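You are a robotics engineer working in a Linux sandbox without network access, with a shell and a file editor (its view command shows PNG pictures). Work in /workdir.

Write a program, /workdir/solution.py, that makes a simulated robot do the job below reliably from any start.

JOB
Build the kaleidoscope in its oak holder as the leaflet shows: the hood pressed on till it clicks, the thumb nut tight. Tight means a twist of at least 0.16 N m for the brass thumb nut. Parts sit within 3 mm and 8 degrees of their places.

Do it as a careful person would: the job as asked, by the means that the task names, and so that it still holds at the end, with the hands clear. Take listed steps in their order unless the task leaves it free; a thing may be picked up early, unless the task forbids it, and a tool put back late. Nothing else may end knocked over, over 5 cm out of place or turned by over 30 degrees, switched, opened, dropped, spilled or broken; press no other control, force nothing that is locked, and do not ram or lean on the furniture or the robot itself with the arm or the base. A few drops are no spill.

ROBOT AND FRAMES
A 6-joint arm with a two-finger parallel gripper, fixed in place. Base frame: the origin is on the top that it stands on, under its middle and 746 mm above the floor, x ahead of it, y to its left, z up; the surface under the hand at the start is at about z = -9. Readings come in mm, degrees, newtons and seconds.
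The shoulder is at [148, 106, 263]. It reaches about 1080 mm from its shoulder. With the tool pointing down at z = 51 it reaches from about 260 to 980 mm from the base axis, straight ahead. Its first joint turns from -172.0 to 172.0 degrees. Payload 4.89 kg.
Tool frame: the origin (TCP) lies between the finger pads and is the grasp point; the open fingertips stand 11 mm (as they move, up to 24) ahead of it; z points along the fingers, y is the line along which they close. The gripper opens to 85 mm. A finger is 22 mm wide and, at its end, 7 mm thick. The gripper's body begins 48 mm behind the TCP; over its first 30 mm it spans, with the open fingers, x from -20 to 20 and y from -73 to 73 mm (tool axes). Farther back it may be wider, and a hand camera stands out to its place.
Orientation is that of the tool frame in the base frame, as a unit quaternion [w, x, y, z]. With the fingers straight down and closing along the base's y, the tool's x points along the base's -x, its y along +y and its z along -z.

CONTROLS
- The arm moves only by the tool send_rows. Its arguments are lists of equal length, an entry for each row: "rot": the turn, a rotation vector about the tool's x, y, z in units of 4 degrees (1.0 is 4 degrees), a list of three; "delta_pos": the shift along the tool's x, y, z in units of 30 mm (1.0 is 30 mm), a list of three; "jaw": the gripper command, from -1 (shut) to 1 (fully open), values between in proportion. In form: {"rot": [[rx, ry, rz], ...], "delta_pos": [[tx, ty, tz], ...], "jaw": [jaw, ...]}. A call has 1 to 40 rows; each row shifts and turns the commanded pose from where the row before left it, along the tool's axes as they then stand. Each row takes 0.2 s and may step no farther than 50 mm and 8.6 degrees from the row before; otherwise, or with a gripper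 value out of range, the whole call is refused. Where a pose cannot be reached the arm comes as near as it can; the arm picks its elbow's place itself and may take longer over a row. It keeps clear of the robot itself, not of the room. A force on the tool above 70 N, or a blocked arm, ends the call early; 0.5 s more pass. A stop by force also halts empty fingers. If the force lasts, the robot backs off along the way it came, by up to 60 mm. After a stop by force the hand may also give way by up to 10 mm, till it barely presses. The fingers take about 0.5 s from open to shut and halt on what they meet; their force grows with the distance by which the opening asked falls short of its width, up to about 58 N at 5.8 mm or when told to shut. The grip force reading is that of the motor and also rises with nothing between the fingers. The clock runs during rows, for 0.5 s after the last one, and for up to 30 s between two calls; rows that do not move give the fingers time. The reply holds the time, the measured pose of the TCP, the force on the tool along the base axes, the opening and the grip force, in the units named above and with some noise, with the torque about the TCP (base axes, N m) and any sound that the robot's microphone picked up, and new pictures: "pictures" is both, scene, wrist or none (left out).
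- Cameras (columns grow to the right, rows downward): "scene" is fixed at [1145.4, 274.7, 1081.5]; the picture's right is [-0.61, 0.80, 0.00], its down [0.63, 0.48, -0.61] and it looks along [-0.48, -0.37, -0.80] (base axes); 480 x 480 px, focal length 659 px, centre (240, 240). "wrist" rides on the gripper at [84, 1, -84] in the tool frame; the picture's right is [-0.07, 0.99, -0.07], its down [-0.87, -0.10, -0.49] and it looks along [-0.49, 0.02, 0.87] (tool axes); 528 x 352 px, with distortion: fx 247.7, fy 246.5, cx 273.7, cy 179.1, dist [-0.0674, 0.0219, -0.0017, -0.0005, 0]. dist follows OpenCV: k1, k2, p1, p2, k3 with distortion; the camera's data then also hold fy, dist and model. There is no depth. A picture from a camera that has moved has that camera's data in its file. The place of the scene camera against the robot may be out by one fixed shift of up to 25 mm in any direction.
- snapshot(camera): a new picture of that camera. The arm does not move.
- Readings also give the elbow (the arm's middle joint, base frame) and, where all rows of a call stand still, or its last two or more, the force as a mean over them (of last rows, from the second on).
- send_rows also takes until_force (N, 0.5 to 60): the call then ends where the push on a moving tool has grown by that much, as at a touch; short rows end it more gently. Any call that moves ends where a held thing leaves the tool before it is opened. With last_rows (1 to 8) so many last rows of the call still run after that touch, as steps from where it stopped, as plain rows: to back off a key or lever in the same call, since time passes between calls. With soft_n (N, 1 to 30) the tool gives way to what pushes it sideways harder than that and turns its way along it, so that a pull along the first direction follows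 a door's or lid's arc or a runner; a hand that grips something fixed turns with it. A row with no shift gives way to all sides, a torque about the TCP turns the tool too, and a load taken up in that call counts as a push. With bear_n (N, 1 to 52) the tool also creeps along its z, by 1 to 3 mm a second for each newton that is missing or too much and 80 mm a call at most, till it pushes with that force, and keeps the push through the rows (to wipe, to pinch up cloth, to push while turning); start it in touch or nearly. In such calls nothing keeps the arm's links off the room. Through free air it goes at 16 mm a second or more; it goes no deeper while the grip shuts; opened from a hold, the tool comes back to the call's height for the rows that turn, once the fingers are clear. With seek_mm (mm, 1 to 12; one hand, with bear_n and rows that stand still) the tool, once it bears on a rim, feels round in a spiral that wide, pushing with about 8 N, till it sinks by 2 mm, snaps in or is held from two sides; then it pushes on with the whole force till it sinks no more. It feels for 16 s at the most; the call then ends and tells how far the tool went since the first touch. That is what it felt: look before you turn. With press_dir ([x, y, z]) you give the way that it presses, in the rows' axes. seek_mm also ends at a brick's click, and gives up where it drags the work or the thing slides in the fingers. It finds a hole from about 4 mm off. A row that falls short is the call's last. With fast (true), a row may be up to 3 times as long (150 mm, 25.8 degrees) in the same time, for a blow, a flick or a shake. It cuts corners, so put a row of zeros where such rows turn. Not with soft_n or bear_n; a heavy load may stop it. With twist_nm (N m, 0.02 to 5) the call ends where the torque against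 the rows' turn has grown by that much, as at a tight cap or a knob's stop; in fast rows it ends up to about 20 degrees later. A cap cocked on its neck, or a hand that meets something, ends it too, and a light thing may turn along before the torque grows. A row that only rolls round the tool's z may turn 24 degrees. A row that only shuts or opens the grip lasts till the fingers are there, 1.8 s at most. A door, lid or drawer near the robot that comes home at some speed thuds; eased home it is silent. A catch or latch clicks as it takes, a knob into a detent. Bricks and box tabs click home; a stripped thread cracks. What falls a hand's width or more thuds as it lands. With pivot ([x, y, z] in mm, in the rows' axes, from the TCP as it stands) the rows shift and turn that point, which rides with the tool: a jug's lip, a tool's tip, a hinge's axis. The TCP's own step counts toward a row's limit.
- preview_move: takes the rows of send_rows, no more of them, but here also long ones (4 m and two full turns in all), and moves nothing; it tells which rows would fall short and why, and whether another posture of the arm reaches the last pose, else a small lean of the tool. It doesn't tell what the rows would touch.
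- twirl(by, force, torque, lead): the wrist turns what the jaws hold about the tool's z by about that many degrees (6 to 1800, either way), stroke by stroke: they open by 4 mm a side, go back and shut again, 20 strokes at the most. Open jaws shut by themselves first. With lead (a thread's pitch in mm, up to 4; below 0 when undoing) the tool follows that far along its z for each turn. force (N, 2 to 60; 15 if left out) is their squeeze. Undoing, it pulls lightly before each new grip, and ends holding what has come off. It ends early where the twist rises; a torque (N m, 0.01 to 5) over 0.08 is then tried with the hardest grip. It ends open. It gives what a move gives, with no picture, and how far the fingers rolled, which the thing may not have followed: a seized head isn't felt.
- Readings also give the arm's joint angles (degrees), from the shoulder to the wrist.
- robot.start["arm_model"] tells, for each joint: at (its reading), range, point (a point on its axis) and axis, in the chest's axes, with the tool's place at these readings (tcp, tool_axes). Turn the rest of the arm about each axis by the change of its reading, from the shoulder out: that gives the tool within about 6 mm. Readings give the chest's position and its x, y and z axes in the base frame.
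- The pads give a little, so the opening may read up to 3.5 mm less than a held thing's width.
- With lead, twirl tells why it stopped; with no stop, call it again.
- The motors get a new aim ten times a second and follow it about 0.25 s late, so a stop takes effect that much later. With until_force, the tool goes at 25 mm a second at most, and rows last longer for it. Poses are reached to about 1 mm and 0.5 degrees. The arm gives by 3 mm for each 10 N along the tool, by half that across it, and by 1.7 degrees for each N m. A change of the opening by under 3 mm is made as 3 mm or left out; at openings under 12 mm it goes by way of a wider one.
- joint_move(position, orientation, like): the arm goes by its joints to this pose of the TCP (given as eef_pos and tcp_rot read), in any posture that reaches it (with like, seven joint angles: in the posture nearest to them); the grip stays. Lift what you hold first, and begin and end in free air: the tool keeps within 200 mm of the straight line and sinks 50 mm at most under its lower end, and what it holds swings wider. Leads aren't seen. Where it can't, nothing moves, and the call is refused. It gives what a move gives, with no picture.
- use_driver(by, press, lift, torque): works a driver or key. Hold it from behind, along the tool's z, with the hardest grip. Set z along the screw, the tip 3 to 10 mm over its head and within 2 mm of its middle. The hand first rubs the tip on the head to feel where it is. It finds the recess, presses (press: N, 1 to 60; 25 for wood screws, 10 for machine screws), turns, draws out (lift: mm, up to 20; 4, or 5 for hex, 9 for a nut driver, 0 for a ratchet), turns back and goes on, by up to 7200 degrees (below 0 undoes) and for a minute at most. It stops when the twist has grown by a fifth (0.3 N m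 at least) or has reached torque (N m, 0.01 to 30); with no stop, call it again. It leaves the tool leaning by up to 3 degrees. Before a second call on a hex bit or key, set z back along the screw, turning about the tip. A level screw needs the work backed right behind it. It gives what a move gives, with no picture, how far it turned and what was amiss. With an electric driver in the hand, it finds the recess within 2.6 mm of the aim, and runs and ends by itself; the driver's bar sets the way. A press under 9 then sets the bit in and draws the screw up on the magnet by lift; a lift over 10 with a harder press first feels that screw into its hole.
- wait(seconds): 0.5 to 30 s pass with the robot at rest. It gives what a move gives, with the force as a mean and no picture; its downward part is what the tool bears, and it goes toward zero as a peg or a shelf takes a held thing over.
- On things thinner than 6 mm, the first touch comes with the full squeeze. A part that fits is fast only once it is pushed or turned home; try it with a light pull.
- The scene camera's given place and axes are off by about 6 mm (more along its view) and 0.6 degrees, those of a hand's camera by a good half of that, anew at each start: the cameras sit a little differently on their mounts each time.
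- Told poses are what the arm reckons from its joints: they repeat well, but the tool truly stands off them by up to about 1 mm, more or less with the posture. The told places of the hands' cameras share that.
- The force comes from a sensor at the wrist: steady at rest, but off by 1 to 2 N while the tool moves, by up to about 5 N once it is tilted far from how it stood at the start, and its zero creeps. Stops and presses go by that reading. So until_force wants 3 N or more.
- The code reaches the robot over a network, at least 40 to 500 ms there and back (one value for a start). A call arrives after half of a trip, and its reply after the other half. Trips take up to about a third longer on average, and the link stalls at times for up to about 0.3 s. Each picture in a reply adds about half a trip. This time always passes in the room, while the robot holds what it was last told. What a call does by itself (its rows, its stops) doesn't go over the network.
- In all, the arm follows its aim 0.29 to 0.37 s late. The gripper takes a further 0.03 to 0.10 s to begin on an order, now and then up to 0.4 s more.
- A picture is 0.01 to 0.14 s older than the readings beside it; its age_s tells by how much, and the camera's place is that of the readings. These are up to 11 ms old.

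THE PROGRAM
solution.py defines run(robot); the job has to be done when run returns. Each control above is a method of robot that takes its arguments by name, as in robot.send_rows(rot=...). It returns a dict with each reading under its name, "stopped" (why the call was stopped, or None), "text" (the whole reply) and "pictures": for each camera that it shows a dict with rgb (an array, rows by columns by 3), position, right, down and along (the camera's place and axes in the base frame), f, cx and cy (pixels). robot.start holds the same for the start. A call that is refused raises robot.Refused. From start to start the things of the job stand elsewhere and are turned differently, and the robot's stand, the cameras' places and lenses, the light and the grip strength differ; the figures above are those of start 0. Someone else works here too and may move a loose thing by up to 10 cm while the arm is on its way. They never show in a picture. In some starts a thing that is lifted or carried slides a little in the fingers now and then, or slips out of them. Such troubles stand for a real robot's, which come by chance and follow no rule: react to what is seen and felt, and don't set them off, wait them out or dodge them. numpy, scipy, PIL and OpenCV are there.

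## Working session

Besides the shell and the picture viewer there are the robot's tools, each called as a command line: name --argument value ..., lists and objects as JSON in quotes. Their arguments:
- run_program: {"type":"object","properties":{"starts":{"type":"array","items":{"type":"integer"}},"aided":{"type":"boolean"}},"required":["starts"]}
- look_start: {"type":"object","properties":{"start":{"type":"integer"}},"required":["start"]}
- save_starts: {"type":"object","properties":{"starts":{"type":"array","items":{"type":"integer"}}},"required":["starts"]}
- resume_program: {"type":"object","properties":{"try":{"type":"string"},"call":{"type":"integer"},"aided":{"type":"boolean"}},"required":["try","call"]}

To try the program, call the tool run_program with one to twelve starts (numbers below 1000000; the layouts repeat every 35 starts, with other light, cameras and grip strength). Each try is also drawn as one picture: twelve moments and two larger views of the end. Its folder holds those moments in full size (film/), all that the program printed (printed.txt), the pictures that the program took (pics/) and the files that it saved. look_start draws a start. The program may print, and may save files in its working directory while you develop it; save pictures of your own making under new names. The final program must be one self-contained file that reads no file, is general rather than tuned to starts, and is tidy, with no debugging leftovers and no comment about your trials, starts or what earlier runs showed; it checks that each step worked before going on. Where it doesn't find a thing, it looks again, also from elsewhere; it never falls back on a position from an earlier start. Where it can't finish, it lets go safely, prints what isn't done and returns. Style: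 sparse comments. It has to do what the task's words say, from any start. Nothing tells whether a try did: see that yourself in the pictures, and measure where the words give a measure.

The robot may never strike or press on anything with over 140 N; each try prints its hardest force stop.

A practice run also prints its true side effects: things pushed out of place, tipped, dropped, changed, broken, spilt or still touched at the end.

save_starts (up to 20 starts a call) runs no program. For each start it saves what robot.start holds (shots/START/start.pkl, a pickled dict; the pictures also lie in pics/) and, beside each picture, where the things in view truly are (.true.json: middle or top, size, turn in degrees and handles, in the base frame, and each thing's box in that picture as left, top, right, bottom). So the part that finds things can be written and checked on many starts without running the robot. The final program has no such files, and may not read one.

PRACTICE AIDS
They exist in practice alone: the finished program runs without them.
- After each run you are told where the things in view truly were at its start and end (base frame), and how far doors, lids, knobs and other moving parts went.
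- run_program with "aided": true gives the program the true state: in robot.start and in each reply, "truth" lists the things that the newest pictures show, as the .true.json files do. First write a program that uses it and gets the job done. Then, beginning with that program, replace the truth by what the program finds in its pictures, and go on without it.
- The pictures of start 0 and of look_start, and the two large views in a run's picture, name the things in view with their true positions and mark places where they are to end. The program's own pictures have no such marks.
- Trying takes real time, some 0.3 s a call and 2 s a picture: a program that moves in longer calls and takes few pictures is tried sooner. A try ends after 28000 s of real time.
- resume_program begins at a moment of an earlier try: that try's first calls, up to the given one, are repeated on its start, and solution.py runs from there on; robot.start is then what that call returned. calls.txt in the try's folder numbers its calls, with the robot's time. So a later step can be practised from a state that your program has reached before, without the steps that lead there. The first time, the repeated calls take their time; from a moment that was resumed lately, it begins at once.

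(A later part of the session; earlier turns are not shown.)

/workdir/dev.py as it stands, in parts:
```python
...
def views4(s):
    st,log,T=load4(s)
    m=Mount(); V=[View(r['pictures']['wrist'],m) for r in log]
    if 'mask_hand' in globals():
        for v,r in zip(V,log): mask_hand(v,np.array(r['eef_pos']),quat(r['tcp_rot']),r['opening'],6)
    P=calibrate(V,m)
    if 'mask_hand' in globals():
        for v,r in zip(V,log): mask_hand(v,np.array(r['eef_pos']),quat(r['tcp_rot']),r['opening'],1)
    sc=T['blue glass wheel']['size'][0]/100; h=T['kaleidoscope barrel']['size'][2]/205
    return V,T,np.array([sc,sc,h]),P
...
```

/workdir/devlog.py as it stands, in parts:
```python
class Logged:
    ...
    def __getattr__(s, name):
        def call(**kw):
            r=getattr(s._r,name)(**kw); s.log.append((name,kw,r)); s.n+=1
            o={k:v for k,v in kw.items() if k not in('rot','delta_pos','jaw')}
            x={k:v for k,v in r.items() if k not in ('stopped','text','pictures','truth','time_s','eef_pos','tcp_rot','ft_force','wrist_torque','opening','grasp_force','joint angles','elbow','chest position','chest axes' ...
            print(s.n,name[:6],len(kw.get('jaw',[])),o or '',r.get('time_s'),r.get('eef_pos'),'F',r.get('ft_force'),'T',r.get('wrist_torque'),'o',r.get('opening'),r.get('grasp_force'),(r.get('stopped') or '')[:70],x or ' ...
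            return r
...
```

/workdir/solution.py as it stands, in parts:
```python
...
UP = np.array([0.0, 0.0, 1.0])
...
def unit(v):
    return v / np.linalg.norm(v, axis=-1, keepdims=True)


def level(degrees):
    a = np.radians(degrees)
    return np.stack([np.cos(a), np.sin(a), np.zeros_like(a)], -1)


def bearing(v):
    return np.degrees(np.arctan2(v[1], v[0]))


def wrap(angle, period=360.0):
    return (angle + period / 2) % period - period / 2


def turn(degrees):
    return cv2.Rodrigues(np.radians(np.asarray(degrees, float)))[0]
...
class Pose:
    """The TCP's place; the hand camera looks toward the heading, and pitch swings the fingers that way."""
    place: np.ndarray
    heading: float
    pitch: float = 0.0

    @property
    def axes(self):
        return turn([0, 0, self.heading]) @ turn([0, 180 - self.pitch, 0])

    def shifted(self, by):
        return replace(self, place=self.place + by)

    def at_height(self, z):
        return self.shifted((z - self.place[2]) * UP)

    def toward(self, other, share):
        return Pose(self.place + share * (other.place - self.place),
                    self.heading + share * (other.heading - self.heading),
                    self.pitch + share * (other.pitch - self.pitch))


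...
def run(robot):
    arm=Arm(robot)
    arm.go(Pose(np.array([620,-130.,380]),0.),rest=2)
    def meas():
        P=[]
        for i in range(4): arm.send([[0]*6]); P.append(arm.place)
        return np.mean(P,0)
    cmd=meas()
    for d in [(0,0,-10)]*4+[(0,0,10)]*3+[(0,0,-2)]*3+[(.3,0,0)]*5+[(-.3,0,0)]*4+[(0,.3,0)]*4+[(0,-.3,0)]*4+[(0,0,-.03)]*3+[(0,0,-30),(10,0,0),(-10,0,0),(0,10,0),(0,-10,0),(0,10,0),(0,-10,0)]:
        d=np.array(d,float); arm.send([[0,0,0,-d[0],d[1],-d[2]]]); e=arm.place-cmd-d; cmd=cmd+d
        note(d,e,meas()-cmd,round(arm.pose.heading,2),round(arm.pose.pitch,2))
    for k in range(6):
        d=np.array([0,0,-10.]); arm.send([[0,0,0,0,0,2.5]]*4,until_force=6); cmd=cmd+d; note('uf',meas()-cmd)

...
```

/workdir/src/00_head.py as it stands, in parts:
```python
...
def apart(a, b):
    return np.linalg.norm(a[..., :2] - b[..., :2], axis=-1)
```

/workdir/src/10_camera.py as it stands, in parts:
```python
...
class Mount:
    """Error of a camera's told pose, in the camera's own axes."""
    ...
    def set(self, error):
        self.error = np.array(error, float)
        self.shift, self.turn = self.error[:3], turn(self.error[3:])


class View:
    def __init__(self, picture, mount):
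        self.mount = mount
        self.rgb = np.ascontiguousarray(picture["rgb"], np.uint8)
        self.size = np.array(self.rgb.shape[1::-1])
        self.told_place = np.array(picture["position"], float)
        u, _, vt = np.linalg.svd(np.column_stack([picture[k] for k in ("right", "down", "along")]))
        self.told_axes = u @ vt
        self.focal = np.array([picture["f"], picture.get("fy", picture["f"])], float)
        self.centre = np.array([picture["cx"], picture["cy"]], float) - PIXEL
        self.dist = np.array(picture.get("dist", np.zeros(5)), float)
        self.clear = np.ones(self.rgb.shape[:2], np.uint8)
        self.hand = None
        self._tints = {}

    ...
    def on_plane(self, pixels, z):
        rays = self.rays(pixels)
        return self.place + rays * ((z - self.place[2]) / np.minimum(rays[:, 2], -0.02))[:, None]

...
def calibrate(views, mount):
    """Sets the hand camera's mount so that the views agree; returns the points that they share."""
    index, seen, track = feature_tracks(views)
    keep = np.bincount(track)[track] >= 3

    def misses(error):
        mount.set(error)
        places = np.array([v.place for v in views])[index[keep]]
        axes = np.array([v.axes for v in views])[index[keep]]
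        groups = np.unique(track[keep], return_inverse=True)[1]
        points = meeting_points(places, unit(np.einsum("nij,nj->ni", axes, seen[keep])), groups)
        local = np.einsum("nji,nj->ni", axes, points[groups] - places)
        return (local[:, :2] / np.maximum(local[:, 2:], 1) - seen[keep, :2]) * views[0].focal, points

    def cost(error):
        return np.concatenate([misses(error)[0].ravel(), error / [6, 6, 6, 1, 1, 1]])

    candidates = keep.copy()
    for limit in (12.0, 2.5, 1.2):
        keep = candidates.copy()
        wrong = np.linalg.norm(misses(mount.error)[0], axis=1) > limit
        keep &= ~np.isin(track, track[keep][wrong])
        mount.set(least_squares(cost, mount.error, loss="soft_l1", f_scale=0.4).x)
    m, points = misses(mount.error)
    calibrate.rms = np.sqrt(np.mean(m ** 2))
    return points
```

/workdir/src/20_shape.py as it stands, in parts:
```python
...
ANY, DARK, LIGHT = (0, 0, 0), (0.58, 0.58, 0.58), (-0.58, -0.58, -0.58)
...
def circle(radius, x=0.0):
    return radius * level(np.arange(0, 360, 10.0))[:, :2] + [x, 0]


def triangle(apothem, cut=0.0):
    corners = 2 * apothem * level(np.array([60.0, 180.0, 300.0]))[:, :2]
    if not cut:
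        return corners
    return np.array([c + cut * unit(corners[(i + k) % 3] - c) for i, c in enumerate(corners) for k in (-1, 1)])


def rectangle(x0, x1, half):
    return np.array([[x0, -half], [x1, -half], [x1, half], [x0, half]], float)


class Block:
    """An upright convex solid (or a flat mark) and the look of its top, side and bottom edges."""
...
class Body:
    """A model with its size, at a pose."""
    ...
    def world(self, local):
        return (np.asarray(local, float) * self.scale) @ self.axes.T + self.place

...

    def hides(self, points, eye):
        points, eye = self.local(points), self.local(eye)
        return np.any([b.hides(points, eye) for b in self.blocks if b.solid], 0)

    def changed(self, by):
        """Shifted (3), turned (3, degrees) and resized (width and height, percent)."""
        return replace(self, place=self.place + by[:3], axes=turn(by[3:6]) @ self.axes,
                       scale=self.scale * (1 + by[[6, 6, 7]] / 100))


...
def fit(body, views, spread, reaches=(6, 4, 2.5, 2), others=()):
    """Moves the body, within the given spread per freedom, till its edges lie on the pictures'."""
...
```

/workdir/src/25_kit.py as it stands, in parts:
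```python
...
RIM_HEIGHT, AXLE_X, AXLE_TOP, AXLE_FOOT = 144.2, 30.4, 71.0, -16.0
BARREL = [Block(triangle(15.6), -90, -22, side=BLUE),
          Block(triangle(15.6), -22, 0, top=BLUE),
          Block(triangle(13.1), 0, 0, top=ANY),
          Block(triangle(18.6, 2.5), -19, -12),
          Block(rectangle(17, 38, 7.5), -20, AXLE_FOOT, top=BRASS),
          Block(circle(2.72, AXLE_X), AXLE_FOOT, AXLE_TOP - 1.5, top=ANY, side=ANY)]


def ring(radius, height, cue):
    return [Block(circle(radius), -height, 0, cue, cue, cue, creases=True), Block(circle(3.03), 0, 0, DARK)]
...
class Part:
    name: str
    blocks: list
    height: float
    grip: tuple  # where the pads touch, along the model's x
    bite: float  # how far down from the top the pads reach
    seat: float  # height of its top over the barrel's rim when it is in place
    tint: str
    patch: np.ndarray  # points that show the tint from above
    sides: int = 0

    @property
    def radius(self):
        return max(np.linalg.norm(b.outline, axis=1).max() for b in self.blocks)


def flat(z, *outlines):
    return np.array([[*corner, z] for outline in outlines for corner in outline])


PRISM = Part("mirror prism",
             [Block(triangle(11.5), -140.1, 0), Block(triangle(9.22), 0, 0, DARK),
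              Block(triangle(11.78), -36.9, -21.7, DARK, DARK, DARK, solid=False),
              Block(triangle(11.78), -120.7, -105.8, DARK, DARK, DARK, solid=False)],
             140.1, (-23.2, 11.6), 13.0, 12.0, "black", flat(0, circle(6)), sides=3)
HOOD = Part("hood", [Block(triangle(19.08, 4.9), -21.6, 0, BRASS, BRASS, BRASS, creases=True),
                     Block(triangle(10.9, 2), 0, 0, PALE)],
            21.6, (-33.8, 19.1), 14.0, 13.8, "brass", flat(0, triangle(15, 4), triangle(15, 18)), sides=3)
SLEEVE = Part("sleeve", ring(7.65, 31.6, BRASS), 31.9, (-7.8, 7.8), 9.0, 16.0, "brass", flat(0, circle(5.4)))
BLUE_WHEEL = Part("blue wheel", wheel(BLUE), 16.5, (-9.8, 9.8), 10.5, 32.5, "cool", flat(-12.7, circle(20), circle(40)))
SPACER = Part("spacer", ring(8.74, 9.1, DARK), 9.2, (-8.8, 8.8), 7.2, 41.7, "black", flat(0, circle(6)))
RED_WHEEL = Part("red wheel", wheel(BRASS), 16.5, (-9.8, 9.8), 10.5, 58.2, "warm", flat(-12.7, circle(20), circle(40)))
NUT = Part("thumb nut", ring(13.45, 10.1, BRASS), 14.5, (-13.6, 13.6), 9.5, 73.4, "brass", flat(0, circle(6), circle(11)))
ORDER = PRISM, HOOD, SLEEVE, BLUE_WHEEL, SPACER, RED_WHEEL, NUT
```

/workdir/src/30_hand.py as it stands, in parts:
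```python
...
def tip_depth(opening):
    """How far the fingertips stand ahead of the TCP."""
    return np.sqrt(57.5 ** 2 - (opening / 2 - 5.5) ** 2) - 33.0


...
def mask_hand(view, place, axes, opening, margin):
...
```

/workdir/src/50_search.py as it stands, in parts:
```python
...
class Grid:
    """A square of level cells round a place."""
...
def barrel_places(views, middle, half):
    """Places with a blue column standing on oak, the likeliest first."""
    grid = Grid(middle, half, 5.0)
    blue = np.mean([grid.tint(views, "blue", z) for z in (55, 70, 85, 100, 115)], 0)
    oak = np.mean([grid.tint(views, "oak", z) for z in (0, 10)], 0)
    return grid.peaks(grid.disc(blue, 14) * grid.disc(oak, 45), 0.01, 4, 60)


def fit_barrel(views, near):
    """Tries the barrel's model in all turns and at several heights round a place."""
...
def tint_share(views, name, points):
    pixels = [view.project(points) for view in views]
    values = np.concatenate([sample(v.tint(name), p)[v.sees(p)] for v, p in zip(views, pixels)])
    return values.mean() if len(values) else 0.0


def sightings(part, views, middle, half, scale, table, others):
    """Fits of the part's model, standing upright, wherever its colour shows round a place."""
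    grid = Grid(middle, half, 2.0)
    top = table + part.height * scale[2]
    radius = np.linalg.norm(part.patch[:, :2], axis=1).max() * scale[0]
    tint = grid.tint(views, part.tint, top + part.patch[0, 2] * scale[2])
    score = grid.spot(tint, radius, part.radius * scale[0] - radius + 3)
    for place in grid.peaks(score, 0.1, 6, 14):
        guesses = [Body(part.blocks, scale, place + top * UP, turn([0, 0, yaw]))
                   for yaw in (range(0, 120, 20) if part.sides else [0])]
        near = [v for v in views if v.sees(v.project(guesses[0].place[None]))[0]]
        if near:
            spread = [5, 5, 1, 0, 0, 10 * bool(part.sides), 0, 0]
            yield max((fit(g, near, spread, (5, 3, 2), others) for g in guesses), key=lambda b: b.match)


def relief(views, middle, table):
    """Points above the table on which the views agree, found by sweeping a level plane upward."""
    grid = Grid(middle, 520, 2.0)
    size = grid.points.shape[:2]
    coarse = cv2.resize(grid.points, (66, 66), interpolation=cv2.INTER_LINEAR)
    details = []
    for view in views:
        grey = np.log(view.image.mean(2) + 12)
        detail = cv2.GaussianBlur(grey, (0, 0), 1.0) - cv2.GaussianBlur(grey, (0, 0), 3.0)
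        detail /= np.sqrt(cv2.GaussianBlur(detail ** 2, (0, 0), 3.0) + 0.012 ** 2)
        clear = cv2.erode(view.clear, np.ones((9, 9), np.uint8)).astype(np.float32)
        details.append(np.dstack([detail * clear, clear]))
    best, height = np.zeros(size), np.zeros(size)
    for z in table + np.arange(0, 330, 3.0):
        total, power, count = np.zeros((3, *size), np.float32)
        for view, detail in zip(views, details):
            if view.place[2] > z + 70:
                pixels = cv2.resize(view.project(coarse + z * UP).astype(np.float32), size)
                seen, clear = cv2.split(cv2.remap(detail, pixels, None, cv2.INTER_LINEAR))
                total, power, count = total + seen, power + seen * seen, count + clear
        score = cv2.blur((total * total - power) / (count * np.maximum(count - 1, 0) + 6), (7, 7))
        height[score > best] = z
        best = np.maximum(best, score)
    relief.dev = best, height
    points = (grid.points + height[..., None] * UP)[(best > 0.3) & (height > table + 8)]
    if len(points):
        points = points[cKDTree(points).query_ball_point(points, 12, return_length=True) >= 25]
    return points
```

```bash
cd /workdir
cat > build.sh <<'E'
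#!/bin/bash
cd /workdir
python3 - "$@" <<'P'
import glob,sys,re
s='\n\n'.join(open(f).read() for f in sorted(glob.glob('src/*.py')))
if 'final' in sys.argv:
    s=''.join(l for l in s.splitlines(True) if not re.match(r'\s*note\(',l))
else:
    s+=''.join(open(f).read() for f in sys.argv[1:])+open('devlog.py').read()
compile(s,'solution.py','exec')
open('solution.py','w').write(s)
P
E
chmod +x build.sh
cat >> dev.py <<'E'
def note(*a): pass
E
cat >> src/30_hand.py <<'E'


def hand_balls(opening):
    """The hand as balls in the tool frame: rows of centre, radius and the room wanted round it."""
    y, z = opening / 2, tip_depth(opening)
    finger = np.array([(6.5, y + 4, z - 5, 5, 3), (5, y + 6, z - 15, 7, 5), (4, y + 8, z - 28, 9, 7),
                       (7, y + 14, z - 46, 15, 10), (4, y / 2 + 32, z - 64, 19, 12), (4, 40, -68, 25, 15)])
    body = np.array([(0, 0, -78, 33, 15), (0, 0, -105, 41, 20), (0, 0, -140, 42, 20), (0, 0, -175, 42, 20),
                     (0, 0, -210, 42, 20), (90, 0, -96, 27, 20), (58, 0, -112, 22, 20), (-50, 0, -108, 28, 20)])
    return np.vstack([finger * [i, j, 1, 1, 1] for i in (1, -1) for j in (1, -1)] + [body])
E
cat > src/40_arm.py <<'E'
# ---------------------------------------------------------------- the arm

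class Trouble(Exception):
    """A step did not go as planned."""


@dataclass
class Pose:
    """The TCP's place; the hand camera looks toward the heading, and pitch swings the fingers that way."""
    place: np.ndarray
    heading: float
    pitch: float = 0.0

    @cached_property
    def axes(self):
        return turn([0, 0, self.heading]) @ turn([0, 180 - self.pitch, 0])

    def shifted(self, by):
        return replace(self, place=self.place + by)

    def at_height(self, z):
        return self.shifted((z - self.place[2]) * UP)


def along(poses, step):
    """The poses on the way through these, at most a step or eight degrees apart."""
    for a, b in zip(poses, poses[1:]):
        shift, swing, tilt = b.place - a.place, b.heading - a.heading, b.pitch - a.pitch
        count = int(max(np.linalg.norm(shift) / step, np.hypot(swing, tilt) / 8)) + 1
        for share in np.arange(1, count + 1) / count:
            yield Pose(a.place + share * shift, a.heading + share * swing, a.pitch + share * tilt)


class Linkage:
    def __init__(self, start):
        model = start["arm_model"]
        points, axes, tcp = (np.array(model[k], float) for k in ("point", "axis", "tcp"))
        self.hand = (tcp - points[5]) @ axes[6]
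        wrist = tcp - self.hand * axes[6]
        self.shoulder = points[0] + start["chest position"]
        self.offset = (wrist - points[0]) @ axes[1]
        links = np.diff([points[1], points[3], points[4], wrist], axis=0)
        self.upper, self.fore, self.neck = np.linalg.norm(np.cross(links, axes[1]), axis=1)

    def swing(self, wrist):
        """The first joint's angle, which is also the heading with the last joint at its middle."""
        return bearing(wrist - self.shoulder) - np.degrees(np.arcsin(min(self.offset / apart(wrist, self.shoulder), 1)))

    def unwound(self, pose):
        middle = self.swing(pose.place)
        return replace(pose, heading=middle + wrap(pose.heading - middle))

    def balls(self, pose):
        """Wrist and forearm as balls, or None where the pose is out of reach."""
        x, y, z = pose.axes.T
        wrist = pose.place - self.hand * z
        across = level(self.swing(wrist) + 90)
        neck = np.cross(across, z)
        knuckle = wrist + self.neck * unit(neck)
        end = knuckle - self.offset * across
        line, span = unit(end - self.shoulder), np.linalg.norm(end - self.shoulder)
        if (apart(wrist, self.shoulder) < self.offset + 75 or not 170 < span < self.upper + self.fore - 10
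                or np.linalg.norm(neck) < 0.4 or abs(bearing([neck @ x, neck @ y])) > 167):
            return None
        foot = (self.upper ** 2 - self.fore ** 2 + span ** 2) / (2 * span)
        elbow = self.shoulder + foot * line + np.sqrt(self.upper ** 2 - foot ** 2) * np.cross(line, across)
        centres = np.vstack([np.linspace(wrist, knuckle, 3), np.linspace(knuckle, end, 4), np.linspace(end, elbow, 9)])
        return np.column_stack([centres, np.tile([46, 25], (len(centres), 1))])


class Arm:
    STILL = [0.0] * 6

    def __init__(self, robot):
        self.robot, self.mount, self.jaws = robot, Mount(), 85.0
        self.read(robot.start)
        self.eye = (np.array(robot.start["pictures"]["wrist"]["position"]) - self.place) @ self.axes
        self.down = -UP @ self.axes

    def read(self, reply):
        w, x, y, z = reply["tcp_rot"]
        self.place, self.axes = np.array(reply["eef_pos"], float), Rotation.from_quat([x, y, z, w]).as_matrix()
        self.opening, self.squeeze = reply["opening"], reply["grasp_force"]
        self.stopped, self.heard = reply["stopped"] or "", str(reply.get("heard") or "")
        unwound = reply["joint angles"][0] - reply["joint angles"][-1]
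        heading = unwound + wrap(bearing(self.axes[:, 1]) - 90 - unwound)
        self.pose = Pose(self.place, heading, bearing([-self.axes[2, 2], self.axes[:, 2] @ level(heading)]))

    def send(self, rows, **options):
        """Sends rows of turn (degrees) and shift (mm) in the tool's axes."""
        for first in range(0, len(rows), 40):
            some = np.array(rows[first:first + 40], float)
            self.read(self.robot.send_rows(rot=(some[:, :3] / 4).tolist(), delta_pos=(some[:, 3:] / 30).tolist(),
                                           jaw=[self.jaws / 42.5 - 1] * len(some), **options))
            if self.stopped:
                break

    @staticmethod
    def row(start, end):
        return np.r_[Rotation.from_matrix(start.axes.T @ end.axes).as_rotvec(degrees=True),
                     (end.place - start.place) @ start.axes]

    def go(self, *poses, gently=False):
        way = [self, *along([self.pose, *poses], 20 if gently else 36)]
        self.send([self.row(a, b) for a, b in zip(way, way[1:])] + [self.STILL],
                  **({"until_force": 7} if gently else {}))
        if self.stopped or np.linalg.norm(self.place - poses[-1].place) > 8:
            raise Trouble(self.stopped or "the arm fell short")

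    def settle(self, pose):
        """Comes down the last bit in steps that average out the arm's scatter."""
        self.go(pose.shifted(4.5 * UP), gently=True)
        self.down = -UP @ pose.axes
        for n in (1, 2, 3):
            miss = self.row(self, pose.shifted((6 - 1.5 * n) * UP))
            self.send([miss / n + np.r_[0, 0, 0, 1.5 * self.down], self.STILL], until_force=5)
            if self.stopped:
                break

    def sink(self, depth, force=5):
        """Goes straight down, slowly; tells whether it met something."""
        count = int(depth / 1.5) + 1
        if depth > 0:
            self.send([np.r_[0, 0, 0, self.down * depth / count]] * count, until_force=force)
        return depth > 0 and bool(self.stopped)

    def bear(self, force, **options):
        self.send([self.STILL] * 10, bear_n=force, press_dir=self.down.tolist(), **options)

    def grip(self, opening):
        self.jaws = float(np.clip(opening, 0, 85))
        self.send([self.STILL] * 3)

    @property
    def holding(self):
        return self.squeeze > 6 and self.opening > self.jaws + 0.5

    def twirl(self, **options):
        self.read(self.robot.twirl(**options))
        self.jaws = float(np.clip(self.opening, 0, 85))

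    def look(self):
        view = View(self.robot.snapshot(camera="wrist")["pictures"]["wrist"], self.mount)
        view.hand = self.place, self.axes, self.opening
        mask_hand(view, *view.hand, 0.5 if self.mount.error.any() else 7.0)
        return view
E
cat > src/45_room.py <<'E'
# ---------------------------------------------------------------- keeping clear of things

STAND = [Block(rectangle(-150, 150, 170) + [0, -50], 0, 100), Block(circle(78, 60), 100, 330)]


def thinned(points, cell):
    return np.unique(np.round(points / cell), axis=0) * cell


def surface(body, step=4.0):
    points = []
    for block in body.blocks:
        rim = np.vstack([np.linspace(a, b, int(np.linalg.norm(b - a) / step) + 1, endpoint=False)
                         for a, b in zip(block.outline, np.roll(block.outline, -1, 0))])
        points += [flat(z, rim) for z in np.arange(block.z1, block.z0, -step)]
        points += [flat(block.z1, rim + share * (rim.mean(0) - rim)) for share in (0.2, 0.4, 0.6, 0.8)]
    return body.world(np.vstack(points))


class Room:
    """Points on everything that stands about, and ways for the arm between them."""

    def __init__(self, linkage):
        self.linkage, self.table = linkage, 0.0
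        self.things = {}
        self.put("stand", surface(Body(STAND, np.ones(3), np.zeros(3), np.eye(3)), 12))

    def put(self, key, points):
        self.things[key] = np.reshape(points, (-1, 3))
        self.tree = cKDTree(np.vstack(list(self.things.values())))

    def put_relief(self, key, tops, known):
        """Adds columns under the tops that belong to no known body; tall things may be wider below."""
        for body in known:
            if len(tops):
                own = surface(body)
                tops = tops[(cKDTree(own[:, :2]).query(tops[:, :2])[0] > 14) | (tops[:, 2] > own[:, 2].max() + 25)]
        tops = thinned(tops, 6.0)
        tall = tops[tops[:, 2] > self.table + 125]
        tops = thinned(np.vstack([tops] + [tall + 12 * level(a) - 15 * UP for a in range(0, 360, 60)]), 6.0)
        columns = np.vstack([tops - drop * UP for drop in range(0, 160, 12)])
        self.put(key, thinned(columns[columns[:, 2] > self.table + 6], 6.0))

    def clearance(self, poses, hand):
        """The least share of the wanted room that the arm has at these poses; under zero it collides."""
        balls = []
        for pose in poses:
            links = self.linkage.balls(pose)
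            if links is None:
                return -np.inf
            balls += [links, np.column_stack([pose.place + hand[:, :3] @ pose.axes.T, hand[:, 3:]])]
        centres, radius, wanted = np.split(np.vstack(balls), [3, 4], 1)
        if (centres[:, 2:] - radius < self.table + 0.4 * wanted - 5).any():
            return -np.inf
        gap = self.tree.query(centres, distance_upper_bound=75)[0][:, None] - radius
        return min(np.min(gap / np.where(gap > 0, wanted, 15)), 1.0)

    def way_up(self, pose, hand, height):
        """The clearest of some ways from the pose up to the height, and its clearance."""
        height = max(height, pose.place[2])
        enough = self.clearance([pose], hand) - 0.15
        best = -np.inf, [pose]
        dodges = [(rise, length * level(angle)) for length in (35, 80, 140) for rise in (50, 10)
                  for angle in range(0, 360, 45)]
        for rise, aside in [(0, 0)] + dodges:
            risen = pose.at_height(min(pose.place[2] + rise, height))
            way = [pose, risen, risen.shifted(aside), risen.shifted(aside).at_height(height)]
            best = max(best, (self.clearance(along(way, 20), hand), way), key=lambda option: option[0])
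            if best[0] >= enough:
                break
        return best

    def route(self, start, goal, hand, height):
        """Poses up from the start and poses down to the goal."""
        options = []
        for extra in (0, 40, 80, 120):
            (a, up), (b, down) = (self.way_up(pose, hand, height + extra) for pose in (start, goal))
            across = self.clearance(along([up[-1], down[-1]], 20), hand)
            options.append((min(b, across), up[1:] or [start.at_height(height)], down[::-1]))
            if across >= min(a, b, 0.7):
                break
        clearance, up, down = max(options, key=lambda option: option[0])
        note("route", np.round([a, b, across], 2), extra) if min(a, b, across) < 0.7 else 0
        if clearance < -0.6:
            raise Trouble("there is no clear way")
        return up, down
E
python3 - <<'E'
p='/workdir/src/50_search.py'; s=open(p).read()
s=s.replace("def relief(views, middle, table):","def relief(views, middle, half, table):").replace("Grid(middle, 520, 2.0)","Grid(middle, half, 2.0)").replace("    relief.dev = best, height\n","")
open(p,'w').write(s)
p='/workdir/src/10_camera.py'; s=open(p).read()
s=s.replace('''so that the views agree; returns the points that they share."""''','''so that the views agree."""''')
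s=s.replace('''* views[0].focal, points
''','''* views[0].focal
''').replace("misses(error)[0].ravel()","misses(error).ravel()").replace("misses(mount.error)[0]","misses(mount.error)")
s=s.replace('''    candidates = keep.copy()
    for limit in (12.0, 2.5, 1.2):
''','''    candidates = keep.copy()
    for limit in (12.0, 2.5, 1.2) if keep.any() else ():
''').replace('''        mount.set(least_squares(cost, mount.error, loss="soft_l1", f_scale=0.4).x)
    m, points = misses(mount.error)
    calibrate.rms = np.sqrt(np.mean(m ** 2))
    return points
''','''        if keep.sum() >= 20:
            mount.set(least_squares(cost, mount.error, loss="soft_l1", f_scale=0.4).x)
    note("calibrate", keep.sum(), mount.error, np.sqrt(np.mean(misses(mount.error) ** 2)))
''')
open(p,'w').write(s)
p='/workdir/src/25_kit.py'; s=open(p).read()
s=s.replace('''top=ANY, side=ANY)]
''','''top=ANY, side=ANY)]
HOLDER = [Block(rectangle(-56, 41, 48), -RIM_HEIGHT, -134), Block(rectangle(-12, 12, 70), -RIM_HEIGHT, -135),
          Block(triangle(24, 8), -134, -90)]
''')
open(p,'w').write(s)
p='/workdir/src/20_shape.py'; s=open(p).read()
s=s.replace('''    def hides(self, points, eye):
        points, eye = self.local''','''    def seen_from(self, frame):
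        return replace(self, place=(self.place - frame.place) @ frame.axes, axes=frame.axes.T @ self.axes)

    def carried_by(self, frame):
        return replace(self, place=frame.place + frame.axes @ self.place, axes=frame.axes @ self.axes)

    def hides(self, points, eye):
        points, eye = self.local''')
open(p,'w').write(s)
E
cat > src/60_bench.py <<'E'
# ---------------------------------------------------------------- moving about and looking round

LOOKOUT = 340.0
SURE = 0.58


class Bench:
    """What is known of the workplace."""

    def __init__(self, robot):
        self.robot, self.arm = robot, Arm(robot)
        self.linkage = Linkage(robot.start)
        self.room = Room(self.linkage)
        self.cruise = 290.0
        self.barrel = self.tip = self.home = None
        self.loose, self.built, self.last_seen = {}, {}, {}

    @property
    def bodies(self):
        return [self.barrel, *self.built.values(), *self.loose.values()]

    def hand(self, load=None):
        balls = hand_balls(self.arm.opening)
        if load is None:
            return balls
        points = thinned(surface(load), 8.0)
        return np.vstack([balls, np.column_stack([points, np.tile([0, 6], (len(points), 1))])])

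    def travel(self, goal, load=None):
        goal = self.linkage.unwound(goal)
        hanging = 0 if load is None else np.max(surface(load)[:, 2]) - 24
        up, down = self.room.route(self.arm.pose, goal, self.hand(load), self.cruise + hanging)
        if up[-1].place[2] > self.arm.place[2] + 3:
            self.arm.go(*up, gently=True)
        self.arm.go(down[0])
        if down[0].place[2] > goal.place[2]:
            self.arm.go(*down[1:], gently=True)

    def view(self, target, heading, back, side=0.0, height=LOOKOUT):
        """A picture of the target, with the camera as near to the wanted side of it as the arm allows."""
        wanted = target - back * level(heading) + side * level(heading + 90)
        for share in np.linspace(0, 1, 25):
            eye = wanted + share * (self.home - wanted)
            middle = self.linkage.swing(eye)
            facing = middle + np.clip(wrap(heading - middle), -150, 150)
            pitch = np.clip(bearing([height + 95 - target[2], (target - eye) @ level(facing)]) - 17, -35, 30)
            pose = Pose(eye, facing, pitch)
            pose = pose.shifted(-pose.axes @ self.arm.eye).at_height(height)
            if self.room.clearance([pose, pose.shifted(15 * UP)], self.hand()) > 0.8:
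                break
        self.travel(pose)
        return self.arm.look()

    def circle_round(self, target, height, way=1):
        middle = self.linkage.swing(target)
        rise = height + 95 - target[2]
        return [self.view(target, middle + way * angle, rise * np.tan(np.radians(slant)), height=height)
                for angle, slant in zip(range(-135, 136, 45), (17, 30, 17, -5, 36, 8, 17))]

    def ring(self, radius, count):
        middle = self.linkage.swing(self.barrel.place)
        centre = self.barrel.place * [1, 1, 0]
        return [self.view(centre + radius * level(heading), heading, radius * 0.45)
                for heading in middle + 180 - (np.arange(count) + 0.5) * 360 / count]

    def calibrate(self, views):
        calibrate(views, self.arm.mount)
        for view in views:
            mask_hand(view, *view.hand, 1.0)

    def find_barrel(self):
        views = []
        for _ in range(2):
            scene = View(self.robot.snapshot(camera="scene")["pictures"]["scene"], Mount())
            middle = scene.on_plane([scene.centre], 0)[0]
            for place in [*barrel_places([scene], middle, 500)[:2], middle]:
                self.home = self.linkage.shoulder + 560 * level(bearing(place - self.linkage.shoulder))
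                above = self.circle_round(place + 150 * UP, self.cruise)
                views += above
                self.calibrate(views)
                for near in barrel_places(above, place, 250):
                    barrel = fit_barrel(above, near)
                    note("barrel", barrel and (barrel.place, barrel.scale, barrel.match))
                    if barrel and barrel.match > 0.5:
                        self.set_barrel(barrel, above)
                        return views
        raise Trouble("the barrel was not found")

    def set_barrel(self, barrel, views):
        self.barrel = replace(fit(barrel, views, [3, 3, 3, 0, 0, 3, 3, 4]), blocks=BARREL + HOLDER)
        axle = fit(replace(self.barrel, blocks=BARREL[-1:]), views, [1, 1, 0, 0, 0, 0, 0, 0], (2.5, 2))
        note("fine", self.barrel.place, self.barrel.scale, self.barrel.yaw, self.barrel.match, "axle", axle.place - self.barrel.place, axle.match)
        self.tip = axle.world([AXLE_X, 0, AXLE_TOP])
        self.cruise = max(self.tip[2], 185) + 42
        self.room.table = self.barrel.world([0, 0, -RIM_HEIGHT])[2]
        self.room.put("barrel", surface(self.barrel))

    def survey(self):
        self.arm.grip(85)
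        views = self.find_barrel()
        views += self.ring(240, 8)
        close = self.circle_round((self.barrel.place + self.tip) / 2, self.cruise)
        views += close
        self.calibrate(views)
        self.set_barrel(self.barrel, close)
        for part in ORDER:
            self.spot(part, views, self.barrel.place, 480)
        if len(self.loose) > 2:
            note("table", self.room.table, np.array([body.world([0, 0, -part.height])[2] for part, body in self.loose.items()]))
            self.room.table = np.median([body.world([0, 0, -part.height])[2] for part, body in self.loose.items()])
        self.room.put_relief("all round", relief(views, self.barrel.place, 520, self.room.table), self.bodies)

    def forget(self, part):
        self.loose.pop(part, None)
        self.room.put(part, [])

    def spot(self, part, views, middle, half):
        self.forget(part)
        found = sightings(part, views, middle, half, self.barrel.scale, self.room.table, [self.barrel, *self.built.values()])
        body = max((b for b in found if tint_share(views, part.tint, b.world(part.patch)) > 0.25),
                   key=lambda b: b.match, default=None)
        note("spot", part.name, body and (body.place, round(body.match, 2)))
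        if body is None or body.match < SURE:
            return None
        self.loose[part], self.last_seen[part] = body, body.place
        self.room.put(part, surface(body))
        return body

    def look_closer(self, part):
        """Looks at where the part was last seen, and maps what stands round it."""
        for _ in range(3):
            near = self.last_seen[part] * [1, 1, 0]
            middle = self.linkage.swing(near)
            views = [self.view(near + 50 * UP, middle + angle, 15, side)
                     for angle, side in zip((-60, -60, 0, 0, 60, 60), (75, -75, -75, 75, 75, -75))]
            body = self.spot(part, views, near, 260)
            if body is None:
                return None
            if apart(body.place, near) < 50:
                self.room.put_relief("near by", relief(views, near, 260, self.room.table), self.bodies)
                return body
        return None

    def find(self, part):
        self.arm.grip(85)
        body = self.look_closer(part) if part in self.last_seen else None
        views = []
        for radius, count in ((200, 8), (430, 12)):
            if body is None:
                views += self.ring(radius, count) + self.circle_round(self.barrel.place, LOOKOUT)
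                if self.spot(part, views, self.barrel.place, radius + 250):
                    body = self.look_closer(part)
        if body is None:
            raise Missing(f"the {part.name} was not found")
        return body
E
cat > src/70_job.py <<'E'
# ---------------------------------------------------------------- handling the parts

class Builder(Bench):
    def __init__(self, robot):
        super().__init__(robot)
        self.held = self.first_sight = None

    def width(self, part):
        return np.ptp(part.grip) * self.barrel.scale[0]

    def grasp(self, part, body, heading, pitch):
        """The pose in which the pads reach the part's bite down its sides."""
        pose = Pose(body.place - part.bite * body.scale[2] * UP, heading, pitch)
        x, y, z = pose.axes.T
        edge = np.clip(pitch / 4, -6, 6)
        shift = (11 - abs(edge)) * abs(x[2]) * UP - edge * x - tip_depth(self.width(part) - 2) * z
        if part.sides:
            face = self.face_side(body.seen_from(pose))
            shift += face * np.mean(part.grip) * body.scale[0] * y
            if not pitch:
                # Off centre, so that the knuckles will pass the axle.
                shift += 2.5 * np.sign(level(self.barrel_heading(face)) @ self.barrel.axes[:, 0]) * x
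        return self.linkage.unwound(pose.shifted(shift))

    @staticmethod
    def face_side(held):
        """Which finger, 1 or -1 along the tool's y, lies on a face of the three-sided part."""
        return np.sign(np.cos(np.radians(3 * bearing(held.axes[1]))))

    def easiest(self, headings):
        middle = self.linkage.swing(self.tip)
        return middle + min(wrap(np.array(headings) - middle), key=abs)

    def barrel_heading(self, face):
        return self.easiest(self.barrel.yaw - 90 * face + np.array([120, -120]))

    def best_pose(self, poses, hand, cost):
        """The pose with the most room round it and on the way to it, less its cost."""
        rated = sorted(((self.room.clearance([p], hand) - cost(p), p) for p in poses), key=lambda r: -r[0])
        best = -np.inf, None
        for bound, pose in rated[:25]:
            if bound > best[0] + 0.1:
                room = min(self.room.clearance([pose.shifted(z * UP) for z in (0, 12, 25)], hand),
                           self.room.way_up(pose.shifted(35 * UP), hand, self.cruise + 30)[0])
                if room > -0.5 and room - cost(pose) > best[0]:
                    best = room - cost(pose), pose
        if best[1] is None:
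            raise Trouble("the hand has no room there")
        note("pose", round(best[0], 2), round(cost(best[1]), 2), best[1])
        return best[1]

    def choose_grasp(self, part, body, failed):
        headings = body.yaw + 90 + np.arange(0, 360, 60 if part.sides else 15)
        poses = [self.grasp(part, body, h, p) for h in headings for p in (0, 10, -10, 18, -18, 25, -25, -33, -42)]

        def cost(pose):
            tried = sum(abs(wrap(pose.heading - f.heading)) < 40 and apart(pose.place, f.place) < 30 for f in failed)
            return (0.5 * bool(pose.pitch) + 0.01 * abs(pose.pitch) + 0.6 * tried
                    + 0.001 * abs(pose.heading - self.linkage.swing(pose.place)))

        return self.best_pose(poses, hand_balls(self.width(part) + 20), cost)

    def pick(self, part, failed):
        arm = self.arm
        body = self.find(part)
        self.forget(part)
        pose = self.choose_grasp(part, body, failed)
        failed.append(pose)
        arm.grip(self.width(part) + 20)
        hover = pose.shifted(35 * UP)
        self.travel(hover)
        views = [arm.look()]
        for ahead in (60, 40, -50):
            beside = hover.shifted(ahead * level(pose.heading) + 10 * UP)
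            if self.room.clearance(along([hover, beside], 15), self.hand()) > 0.9:
                arm.go(beside, gently=True)
                views.append(arm.look())
                arm.go(hover, gently=True)
                break
        rough, body = body, fit(body, views, [3, 3, 0.3, 0, 0, 2 * bool(part.sides), 0, 0], others=self.bodies)
        note("close", len(views), body.place - rough.place, round(body.match, 2))
        if body.match < 0.45:
            raise Trouble(f"the {part.name} is no longer there")
        pose = self.grasp(part, body, pose.heading + wrap(body.yaw - rough.yaw), pose.pitch)
        arm.settle(pose)
        last = fit(body, [arm.look()], [3, 3, 0, 0, 0, 0, 0, 0])
        note("last", last.place - body.place, round(last.match, 2), arm.place - pose.place)
        if last.match < 0.35 or apart(last.place, body.place) > 3:
            raise Trouble(f"the {part.name} is no longer there")
        self.held = body.seen_from(pose.at_height(arm.place[2]))
        arm.grip(self.width(part) - 4.5)
        self.check_hold(part)
        self.first_sight = self.held, self.sight_in_hand(self.held)
        failed.pop()
        arm.go(hover, gently=True)

    def check_hold(self, part):
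        if not self.arm.holding:
            raise Trouble(f"the {part.name} is not in the hand")

    def sight_in_hand(self, guess):
        arm = self.arm
        view = arm.look()
        freedoms = np.zeros((4, 8))
        freedoms[:3, :3], freedoms[3, 3:6] = arm.axes.T * [[2], [0.5], [2]], 2 * arm.axes[:, 1]
        fits = [fit(guess.carried_by(arm).changed(np.r_[-drop * UP, np.zeros(5)]), [view], freedoms) for drop in (0, 4)]
        seen = max(fits, key=lambda b: b.match).seen_from(arm)
        note("in hand", seen.place - guess.place, Rotation.from_matrix(seen.axes @ guess.axes.T).as_rotvec(degrees=True)[1].round(2), round(seen.match, 2))
        return seen

    def follow_slide(self, part):
        """Corrects the held part's pose by what has changed since it was gripped; tells how far it slid."""
        self.check_hold(part)
        gripped, first = self.first_sight
        now = self.sight_in_hand(first)
        slid = gripped.seen_from(first).carried_by(now)
        foot = [0, 0, -part.height]
        distance = np.linalg.norm(slid.world(foot) - self.held.world(foot))
        if now.match < 0.4 or distance < 0.8:
            return 0.0
        note("SLID", distance)
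        self.held = slid
        return distance

    def putting(self, top, heading):
        """The pose that holds the part upright with its top at this place."""
        pitch = bearing(-self.held.axes[[2, 0], 2])
        pose = Pose(top, heading, pitch)
        return self.linkage.unwound(pose.shifted(-pose.axes @ self.held.place))

    @property
    def top(self):
        return self.held.carried_by(self.arm).place[2]

    def release(self):
        self.held = None
        self.arm.grip(self.arm.opening + 16)

    def free_spots(self):
        """Open places between things that are known to be on the table."""
        known = [self.barrel.place, *self.last_seen.values()]
        spots = np.vstack([np.linspace(a, b, 12) for a, b in itertools.combinations(known, 2)])
        spots = thinned(spots * [1, 1, 0], 20.0) + self.room.table * UP
        room = np.minimum(self.room.tree.query(spots + 15 * UP)[0], 110)
        awkward = np.maximum(np.abs(apart(spots, self.linkage.shoulder) - 600) - 200, 0)
        return spots[np.argsort(awkward - room + 0.03 * apart(spots, self.arm.place))[:4]]

    def set_down(self, part):
        height = part.height * self.barrel.scale[2]
        poses = [self.putting(spot + height * UP, h) for spot in self.free_spots() for h in range(0, 360, 20)]
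        pose = self.best_pose(poses, hand_balls(self.arm.opening + 16),
                              lambda p: 0.001 * abs(p.heading - self.arm.pose.heading))
        top = self.held.carried_by(pose).place
        self.travel(pose.shifted(35 * UP), self.held)
        self.follow_slide(part)
        self.arm.settle(self.putting(top + 4 * UP, pose.heading))
        self.arm.sink(10, force=3)
        note("set down", self.top - top[2])
        self.release()
        self.last_seen[part] = top
        self.arm.go(self.arm.pose.shifted(35 * UP), gently=True)

    def seated(self, part):
        """The part's model at its place in the kaleidoscope."""
        place = (self.barrel.place if part.sides else self.tip).copy()
        place[2] = self.barrel.world([0, 0, part.seat])[2]
        return replace(self.barrel, blocks=part.blocks, place=place)

    def install(self, part):
        arm, tall = self.arm, self.barrel.scale[2]
        seat = self.seated(part).place
        if part.sides:
            heading = self.barrel_heading(self.face_side(self.held))
            mouth = self.barrel.world([0, 0, PRISM.seat * (part is HOOD)])
        else:
            heading = self.easiest(self.barrel.yaw + np.arange(0, 360, 180 if part is SLEEVE else 10))
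            mouth = self.tip
        above = mouth + (part.height * tall + 3) * UP
        self.travel(self.putting(above + 8 * UP, heading), self.held)
        self.follow_slide(part)
        arm.settle(self.putting(above, heading))
        deep_enough = seat[2] + part.short * tall
        for _ in range(3):
            arm.sink(self.top - seat[2] + 2)
            note("sunk", part.name, round((self.top - seat[2]) / tall, 1), (self.held.carried_by(arm).place - seat)[:2])
            self.check_hold(part)
            if self.top < deep_enough:
                break
            arm.bear(8, seek_mm=3)
            note("SEEK", round((self.top - seat[2]) / tall, 1), (self.held.carried_by(arm).place - seat)[:2])
            if self.top < deep_enough:
                break
        else:
            raise Trouble(f"the {part.name} does not go on")
        if part is HOOD:
            arm.bear(52)
            self.clicked = "snap" in arm.heard or "click" in arm.heard
            note("pressed", arm.heard, round((self.top - seat[2]) / tall, 1))
        if part is NUT:
            self.tighten()
        self.release()
        arm.go(arm.pose.at_height(self.cruise), gently=True)

    def tighten(self):
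        for _ in range(4):
            self.arm.twirl(by=1800, force=20, torque=0.22, lead=1.0)
            note("twirl", self.arm.stopped, round((self.top - self.seated(NUT).place[2]), 1))
            if "twist" in self.arm.stopped:
                return

    def in_place(self, part):
        seated = self.seated(part)
        others = [self.barrel, *self.built.values()] if part is not PRISM else []
        views = [self.view(seated.place, self.arm.pose.heading, 60, side, self.cruise) for side in (45, -45)]
        body = max((fit(replace(seated, place=seated.place + rise * UP), views, [0.5, 0.5, 2, 0, 0, 0, 0, 0], (4, 3, 2), others)
                    for rise in range(0, 24, 4)), key=lambda b: b.match)
        note("in place", part.name, body.place - seated.place, round(body.match, 2))
        return body.match > 0.4 and abs(body.place[2] - seated.place[2]) < 2.8

    def recover(self, part):
        """Gets the hand empty and up in the clear."""
        arm = self.arm
        if self.held is not None and arm.holding:
            self.set_down(part)
        elif self.held is not None:
            self.last_seen[part] = arm.place
            self.release()
        arm.go(*self.room.way_up(arm.pose, self.hand(), self.cruise)[1], gently=True)

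    def add(self, part):
        failed = []
        for _ in range(7):
            try:
                note("=====", part.name)
                self.pick(part, failed)
                if abs(self.arm.pose.pitch) > 5:
                    self.set_down(part)
                    continue
                self.install(part)
            except Missing:
                raise
            except Trouble as trouble:
                note("TROUBLE", trouble, self.arm.place)
                self.recover(part)
                continue
            self.in_place(part)
            self.built[part] = self.seated(part)
            self.room.put(part, surface(self.built[part]))
            return
        raise Trouble(f"the {part.name} could not be fitted")


def run(robot):
    builder = Builder(robot)
    try:
        builder.survey()
        for part in ORDER:
            builder.add(part)
        builder.arm.go(builder.arm.pose.at_height(LOOKOUT))
        print("The kaleidoscope is built.")
    except Trouble as trouble:
        print(f"Stopped: {trouble}. Not fitted:", ", ".join(p.name for p in ORDER if p not in builder.built))
E
python3 - <<'E'
p='/workdir/src/40_arm.py'; s=open(p).read()
s=s.replace('''as planned."""
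''','''as planned."""


class Missing(Trouble):
    """A thing is nowhere to be seen."""
''')
open(p,'w').write(s)
p='/workdir/src/25_kit.py'; s=open(p).read()
s=s.replace('''    tint: str
''','''    short: float  # how far short of that it may be when it is first put on
    tint: str
''').replace('12.0, "black"','12.0, 5.0, "black"').replace('13.8, "brass"','13.8, 6.3, "brass"').replace('16.0, "brass"','16.0, 11.0, "brass"').replace('32.5, "cool"','32.5, 3.0, "cool"').replace('41.7, "black"','41.7, 3.0, "black"').replace('58.2, "warm"','58.2, 3.0, "warm"').replace('73.4, "brass"','73.4, 8.5, "brass"')
open(p,'w').write(s)
E
./build.sh && wc solution.py
```

```text
 1272  6754 59276 solution.py
```

run_program --starts '[0,2,20]'

```text
start 0: the program ran to its end; ended at 209 s after 151 calls; force stops 0; side effects: none; picture: runs/007_start0/film.png
truly, at the start (base frame, mm): mirror prism middle [631.0, -427.0, 60.0], turned -113.0 degrees; long brass sleeve middle [578.0, -185.0, 7.0], turned 113.0 degrees; blue glass wheel middle [351.0, -199.0, -1.0], turned -76.0 degrees; black spacer middle [707.0, -430.0, -4.0], turned -122.0 degrees; red glass wheel middle [417.0, -434.0, -1.0], turned 66.0 degrees; brass end hood middle [779.0, -156.0, 2.0], turned 125.0 degrees; brass thumb nut middle [623.0, -180.0, -2.0], turned -103.0 degrees; kaleidoscope barrel middle [506.0, -302.0, 103.0], turned 176.0 degrees; water cup middle [487.0, -106.0, 49.0], turned 158.0 degrees; copper patina bottle middle [712.0, -11.0, 66.0], turned -175.0 degrees
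truly, at the end (base frame, mm): mirror prism middle [631.0, -427.0, 60.0], turned -113.0 degrees; long brass sleeve middle [578.0, -185.0, 7.0], turned 113.0 degrees; blue glass wheel middle [351.0, -199.0, -1.0], turned -76.0 degrees; black spacer middle [707.0, -430.0, -4.0], turned -122.0 degrees; red glass wheel middle [417.0, -434.0, -1.0], turned 66.0 degrees; brass end hood middle [779.0, -156.0, 2.0], turned 125.0 degrees; brass thumb nut middle [623.0, -180.0, -2.0], turned -103.0 degrees; kaleidoscope leaflet middle [481.0, -615.0, 123.0], turned 177.0 degrees; kaleidoscope barrel middle [506.0, -302.0, 103.0], turned 176.0 degrees
Stopped: the mirror prism was not found. Not fitted: mirror prism, hood, sleeve, blue wheel, spacer, red wheel, thumb nut

start 2: the program ran to its end; ended at 354 s after 213 calls; force stops 0; side effects: none; picture: runs/007_start2/film.png
truly, at the start (base frame, mm): mirror prism middle [832.0, -238.0, 63.0], turned 58.0 degrees; long brass sleeve middle [601.0, -318.0, 8.0], turned -104.0 degrees; blue glass wheel middle [452.0, -161.0, 1.0], turned -113.0 degrees; black spacer middle [776.0, -288.0, -3.0], turned 49.0 degrees; red glass wheel middle [491.0, -347.0, 1.0], turned 115.0 degrees; brass end hood middle [598.0, -90.0, 3.0], turned -7.0 degrees; brass thumb nut middle [771.0, -387.0, 0.0], turned 144.0 degrees; kaleidoscope barrel middle [584.0, -252.0, 107.0], turned -178.0 degrees; kaleidoscope leaflet middle [593.0, -529.0, 132.0], turned -178.0 degrees; copper patina bottle middle [732.0, -167.0, 67.0], turned -163.0 degrees
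truly, at the end (base frame, mm): long brass sleeve middle [601.0, -318.0, 8.0], turned -104.0 degrees; blue glass wheel middle [452.0, -161.0, 1.0], turned -113.0 degrees; black spacer middle [776.0, -288.0, -3.0], turned 49.0 degrees; red glass wheel middle [491.0, -347.0, 1.0], turned 115.0 degrees; brass end hood middle [576.0, -254.0, 142.0], turned -58.0 degrees; brass thumb nut middle [771.0, -387.0, 0.0], turned 144.0 degrees; kaleidoscope barrel middle [583.0, -252.0, 107.0], turned -178.0 degrees; copper patina bottle middle [732.0, -167.0, 67.0], turned -163.0 degrees; kaleidoscope leaflet middle [593.0, -529.0, 132.0], turned -178.0 degrees
Stopped: the hood was not found. Not fitted: hood, sleeve, blue wheel, spacer, red wheel, thumb nut

start 20: the program ran to its end; ended at 873 s after 550 calls; force stops 0; side effects: none; picture: runs/007_start20/film.png
truly, at the start (base frame, mm): mirror prism middle [448.0, -925.0, 69.0], turned -3.0 degrees; long brass sleeve middle [243.0, -757.0, 14.0], turned -25.0 degrees; blue glass wheel middle [381.0, -537.0, 6.0], turned 115.0 degrees; black spacer middle [87.0, -559.0, 2.0], turned -44.0 degrees; red glass wheel middle [284.0, -408.0, 6.0], turned 123.0 degrees; brass end hood middle [137.0, -756.0, 8.0], turned -58.0 degrees; brass thumb nut middle [558.0, -631.0, 5.0], turned -117.0 degrees; purple glass petal middle [33.0, -458.0, 8.0], turned 159.0 degrees; pink glass lozenge middle [-37.0, -424.0, 9.0], turned 89.0 degrees; pink glass lozenge middle [-39.0, -521.0, 9.0], turned -179.0 degrees; orange glass petal middle [131.0, -344.0, 8.0], turned 135.0 degrees; grinder coolant bottle middle [-136.0, -581.0, 73.0], turned 117.0 degrees; teal glass lozenge middle [74.0, -278.0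, 9.0], turned 118.0 degrees; yellow glass petal middle [-138.0, -395.0, 8.0], turned 115.0 degrees; kaleidoscope barrel middle [253.0, -653.0, 113.0], turned 137.0 degrees
truly, at the end (base frame, mm): long brass sleeve middle [243.0, -757.0, 14.0], turned -25.0 degrees; blue glass wheel middle [381.0, -537.0, 6.0], turned 115.0 degrees; black spacer middle [87.0, -559.0, 2.0], turned -44.0 degrees; red glass wheel middle [284.0, -408.0, 6.0], turned 123.0 degrees; brass end hood middle [246.0, -649.0, 149.0], turned -103.0 degrees; brass thumb nut middle [558.0, -631.0, 5.0], turned -117.0 degrees; grinder coolant bottle middle [-136.0, -581.0, 73.0], turned 117.0 degrees; kaleidoscope leaflet middle [22.0, -900.0, 133.0], turned 138.0 degrees; pink glass lozenge middle [-39.0, -521.0, 9.0], turned -179.0 degrees; purple glass petal middle [33.0, -458.0, 8.0], turned 159.0 degrees; kaleidoscope barrel middle [253.0, -652.0, 113.0], turned 137.0 degrees; pink glass lozenge middle [-37.0, -424.0, 9.0], turned 89.0 degrees; yellow glass petal middle [-138.0, -395.0, 8.0], turned 115.0 degrees
Stopped: the hood could not be fitted. Not fitted: hood, sleeve, blue wheel, spacer, red wheel, thumb nut
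```

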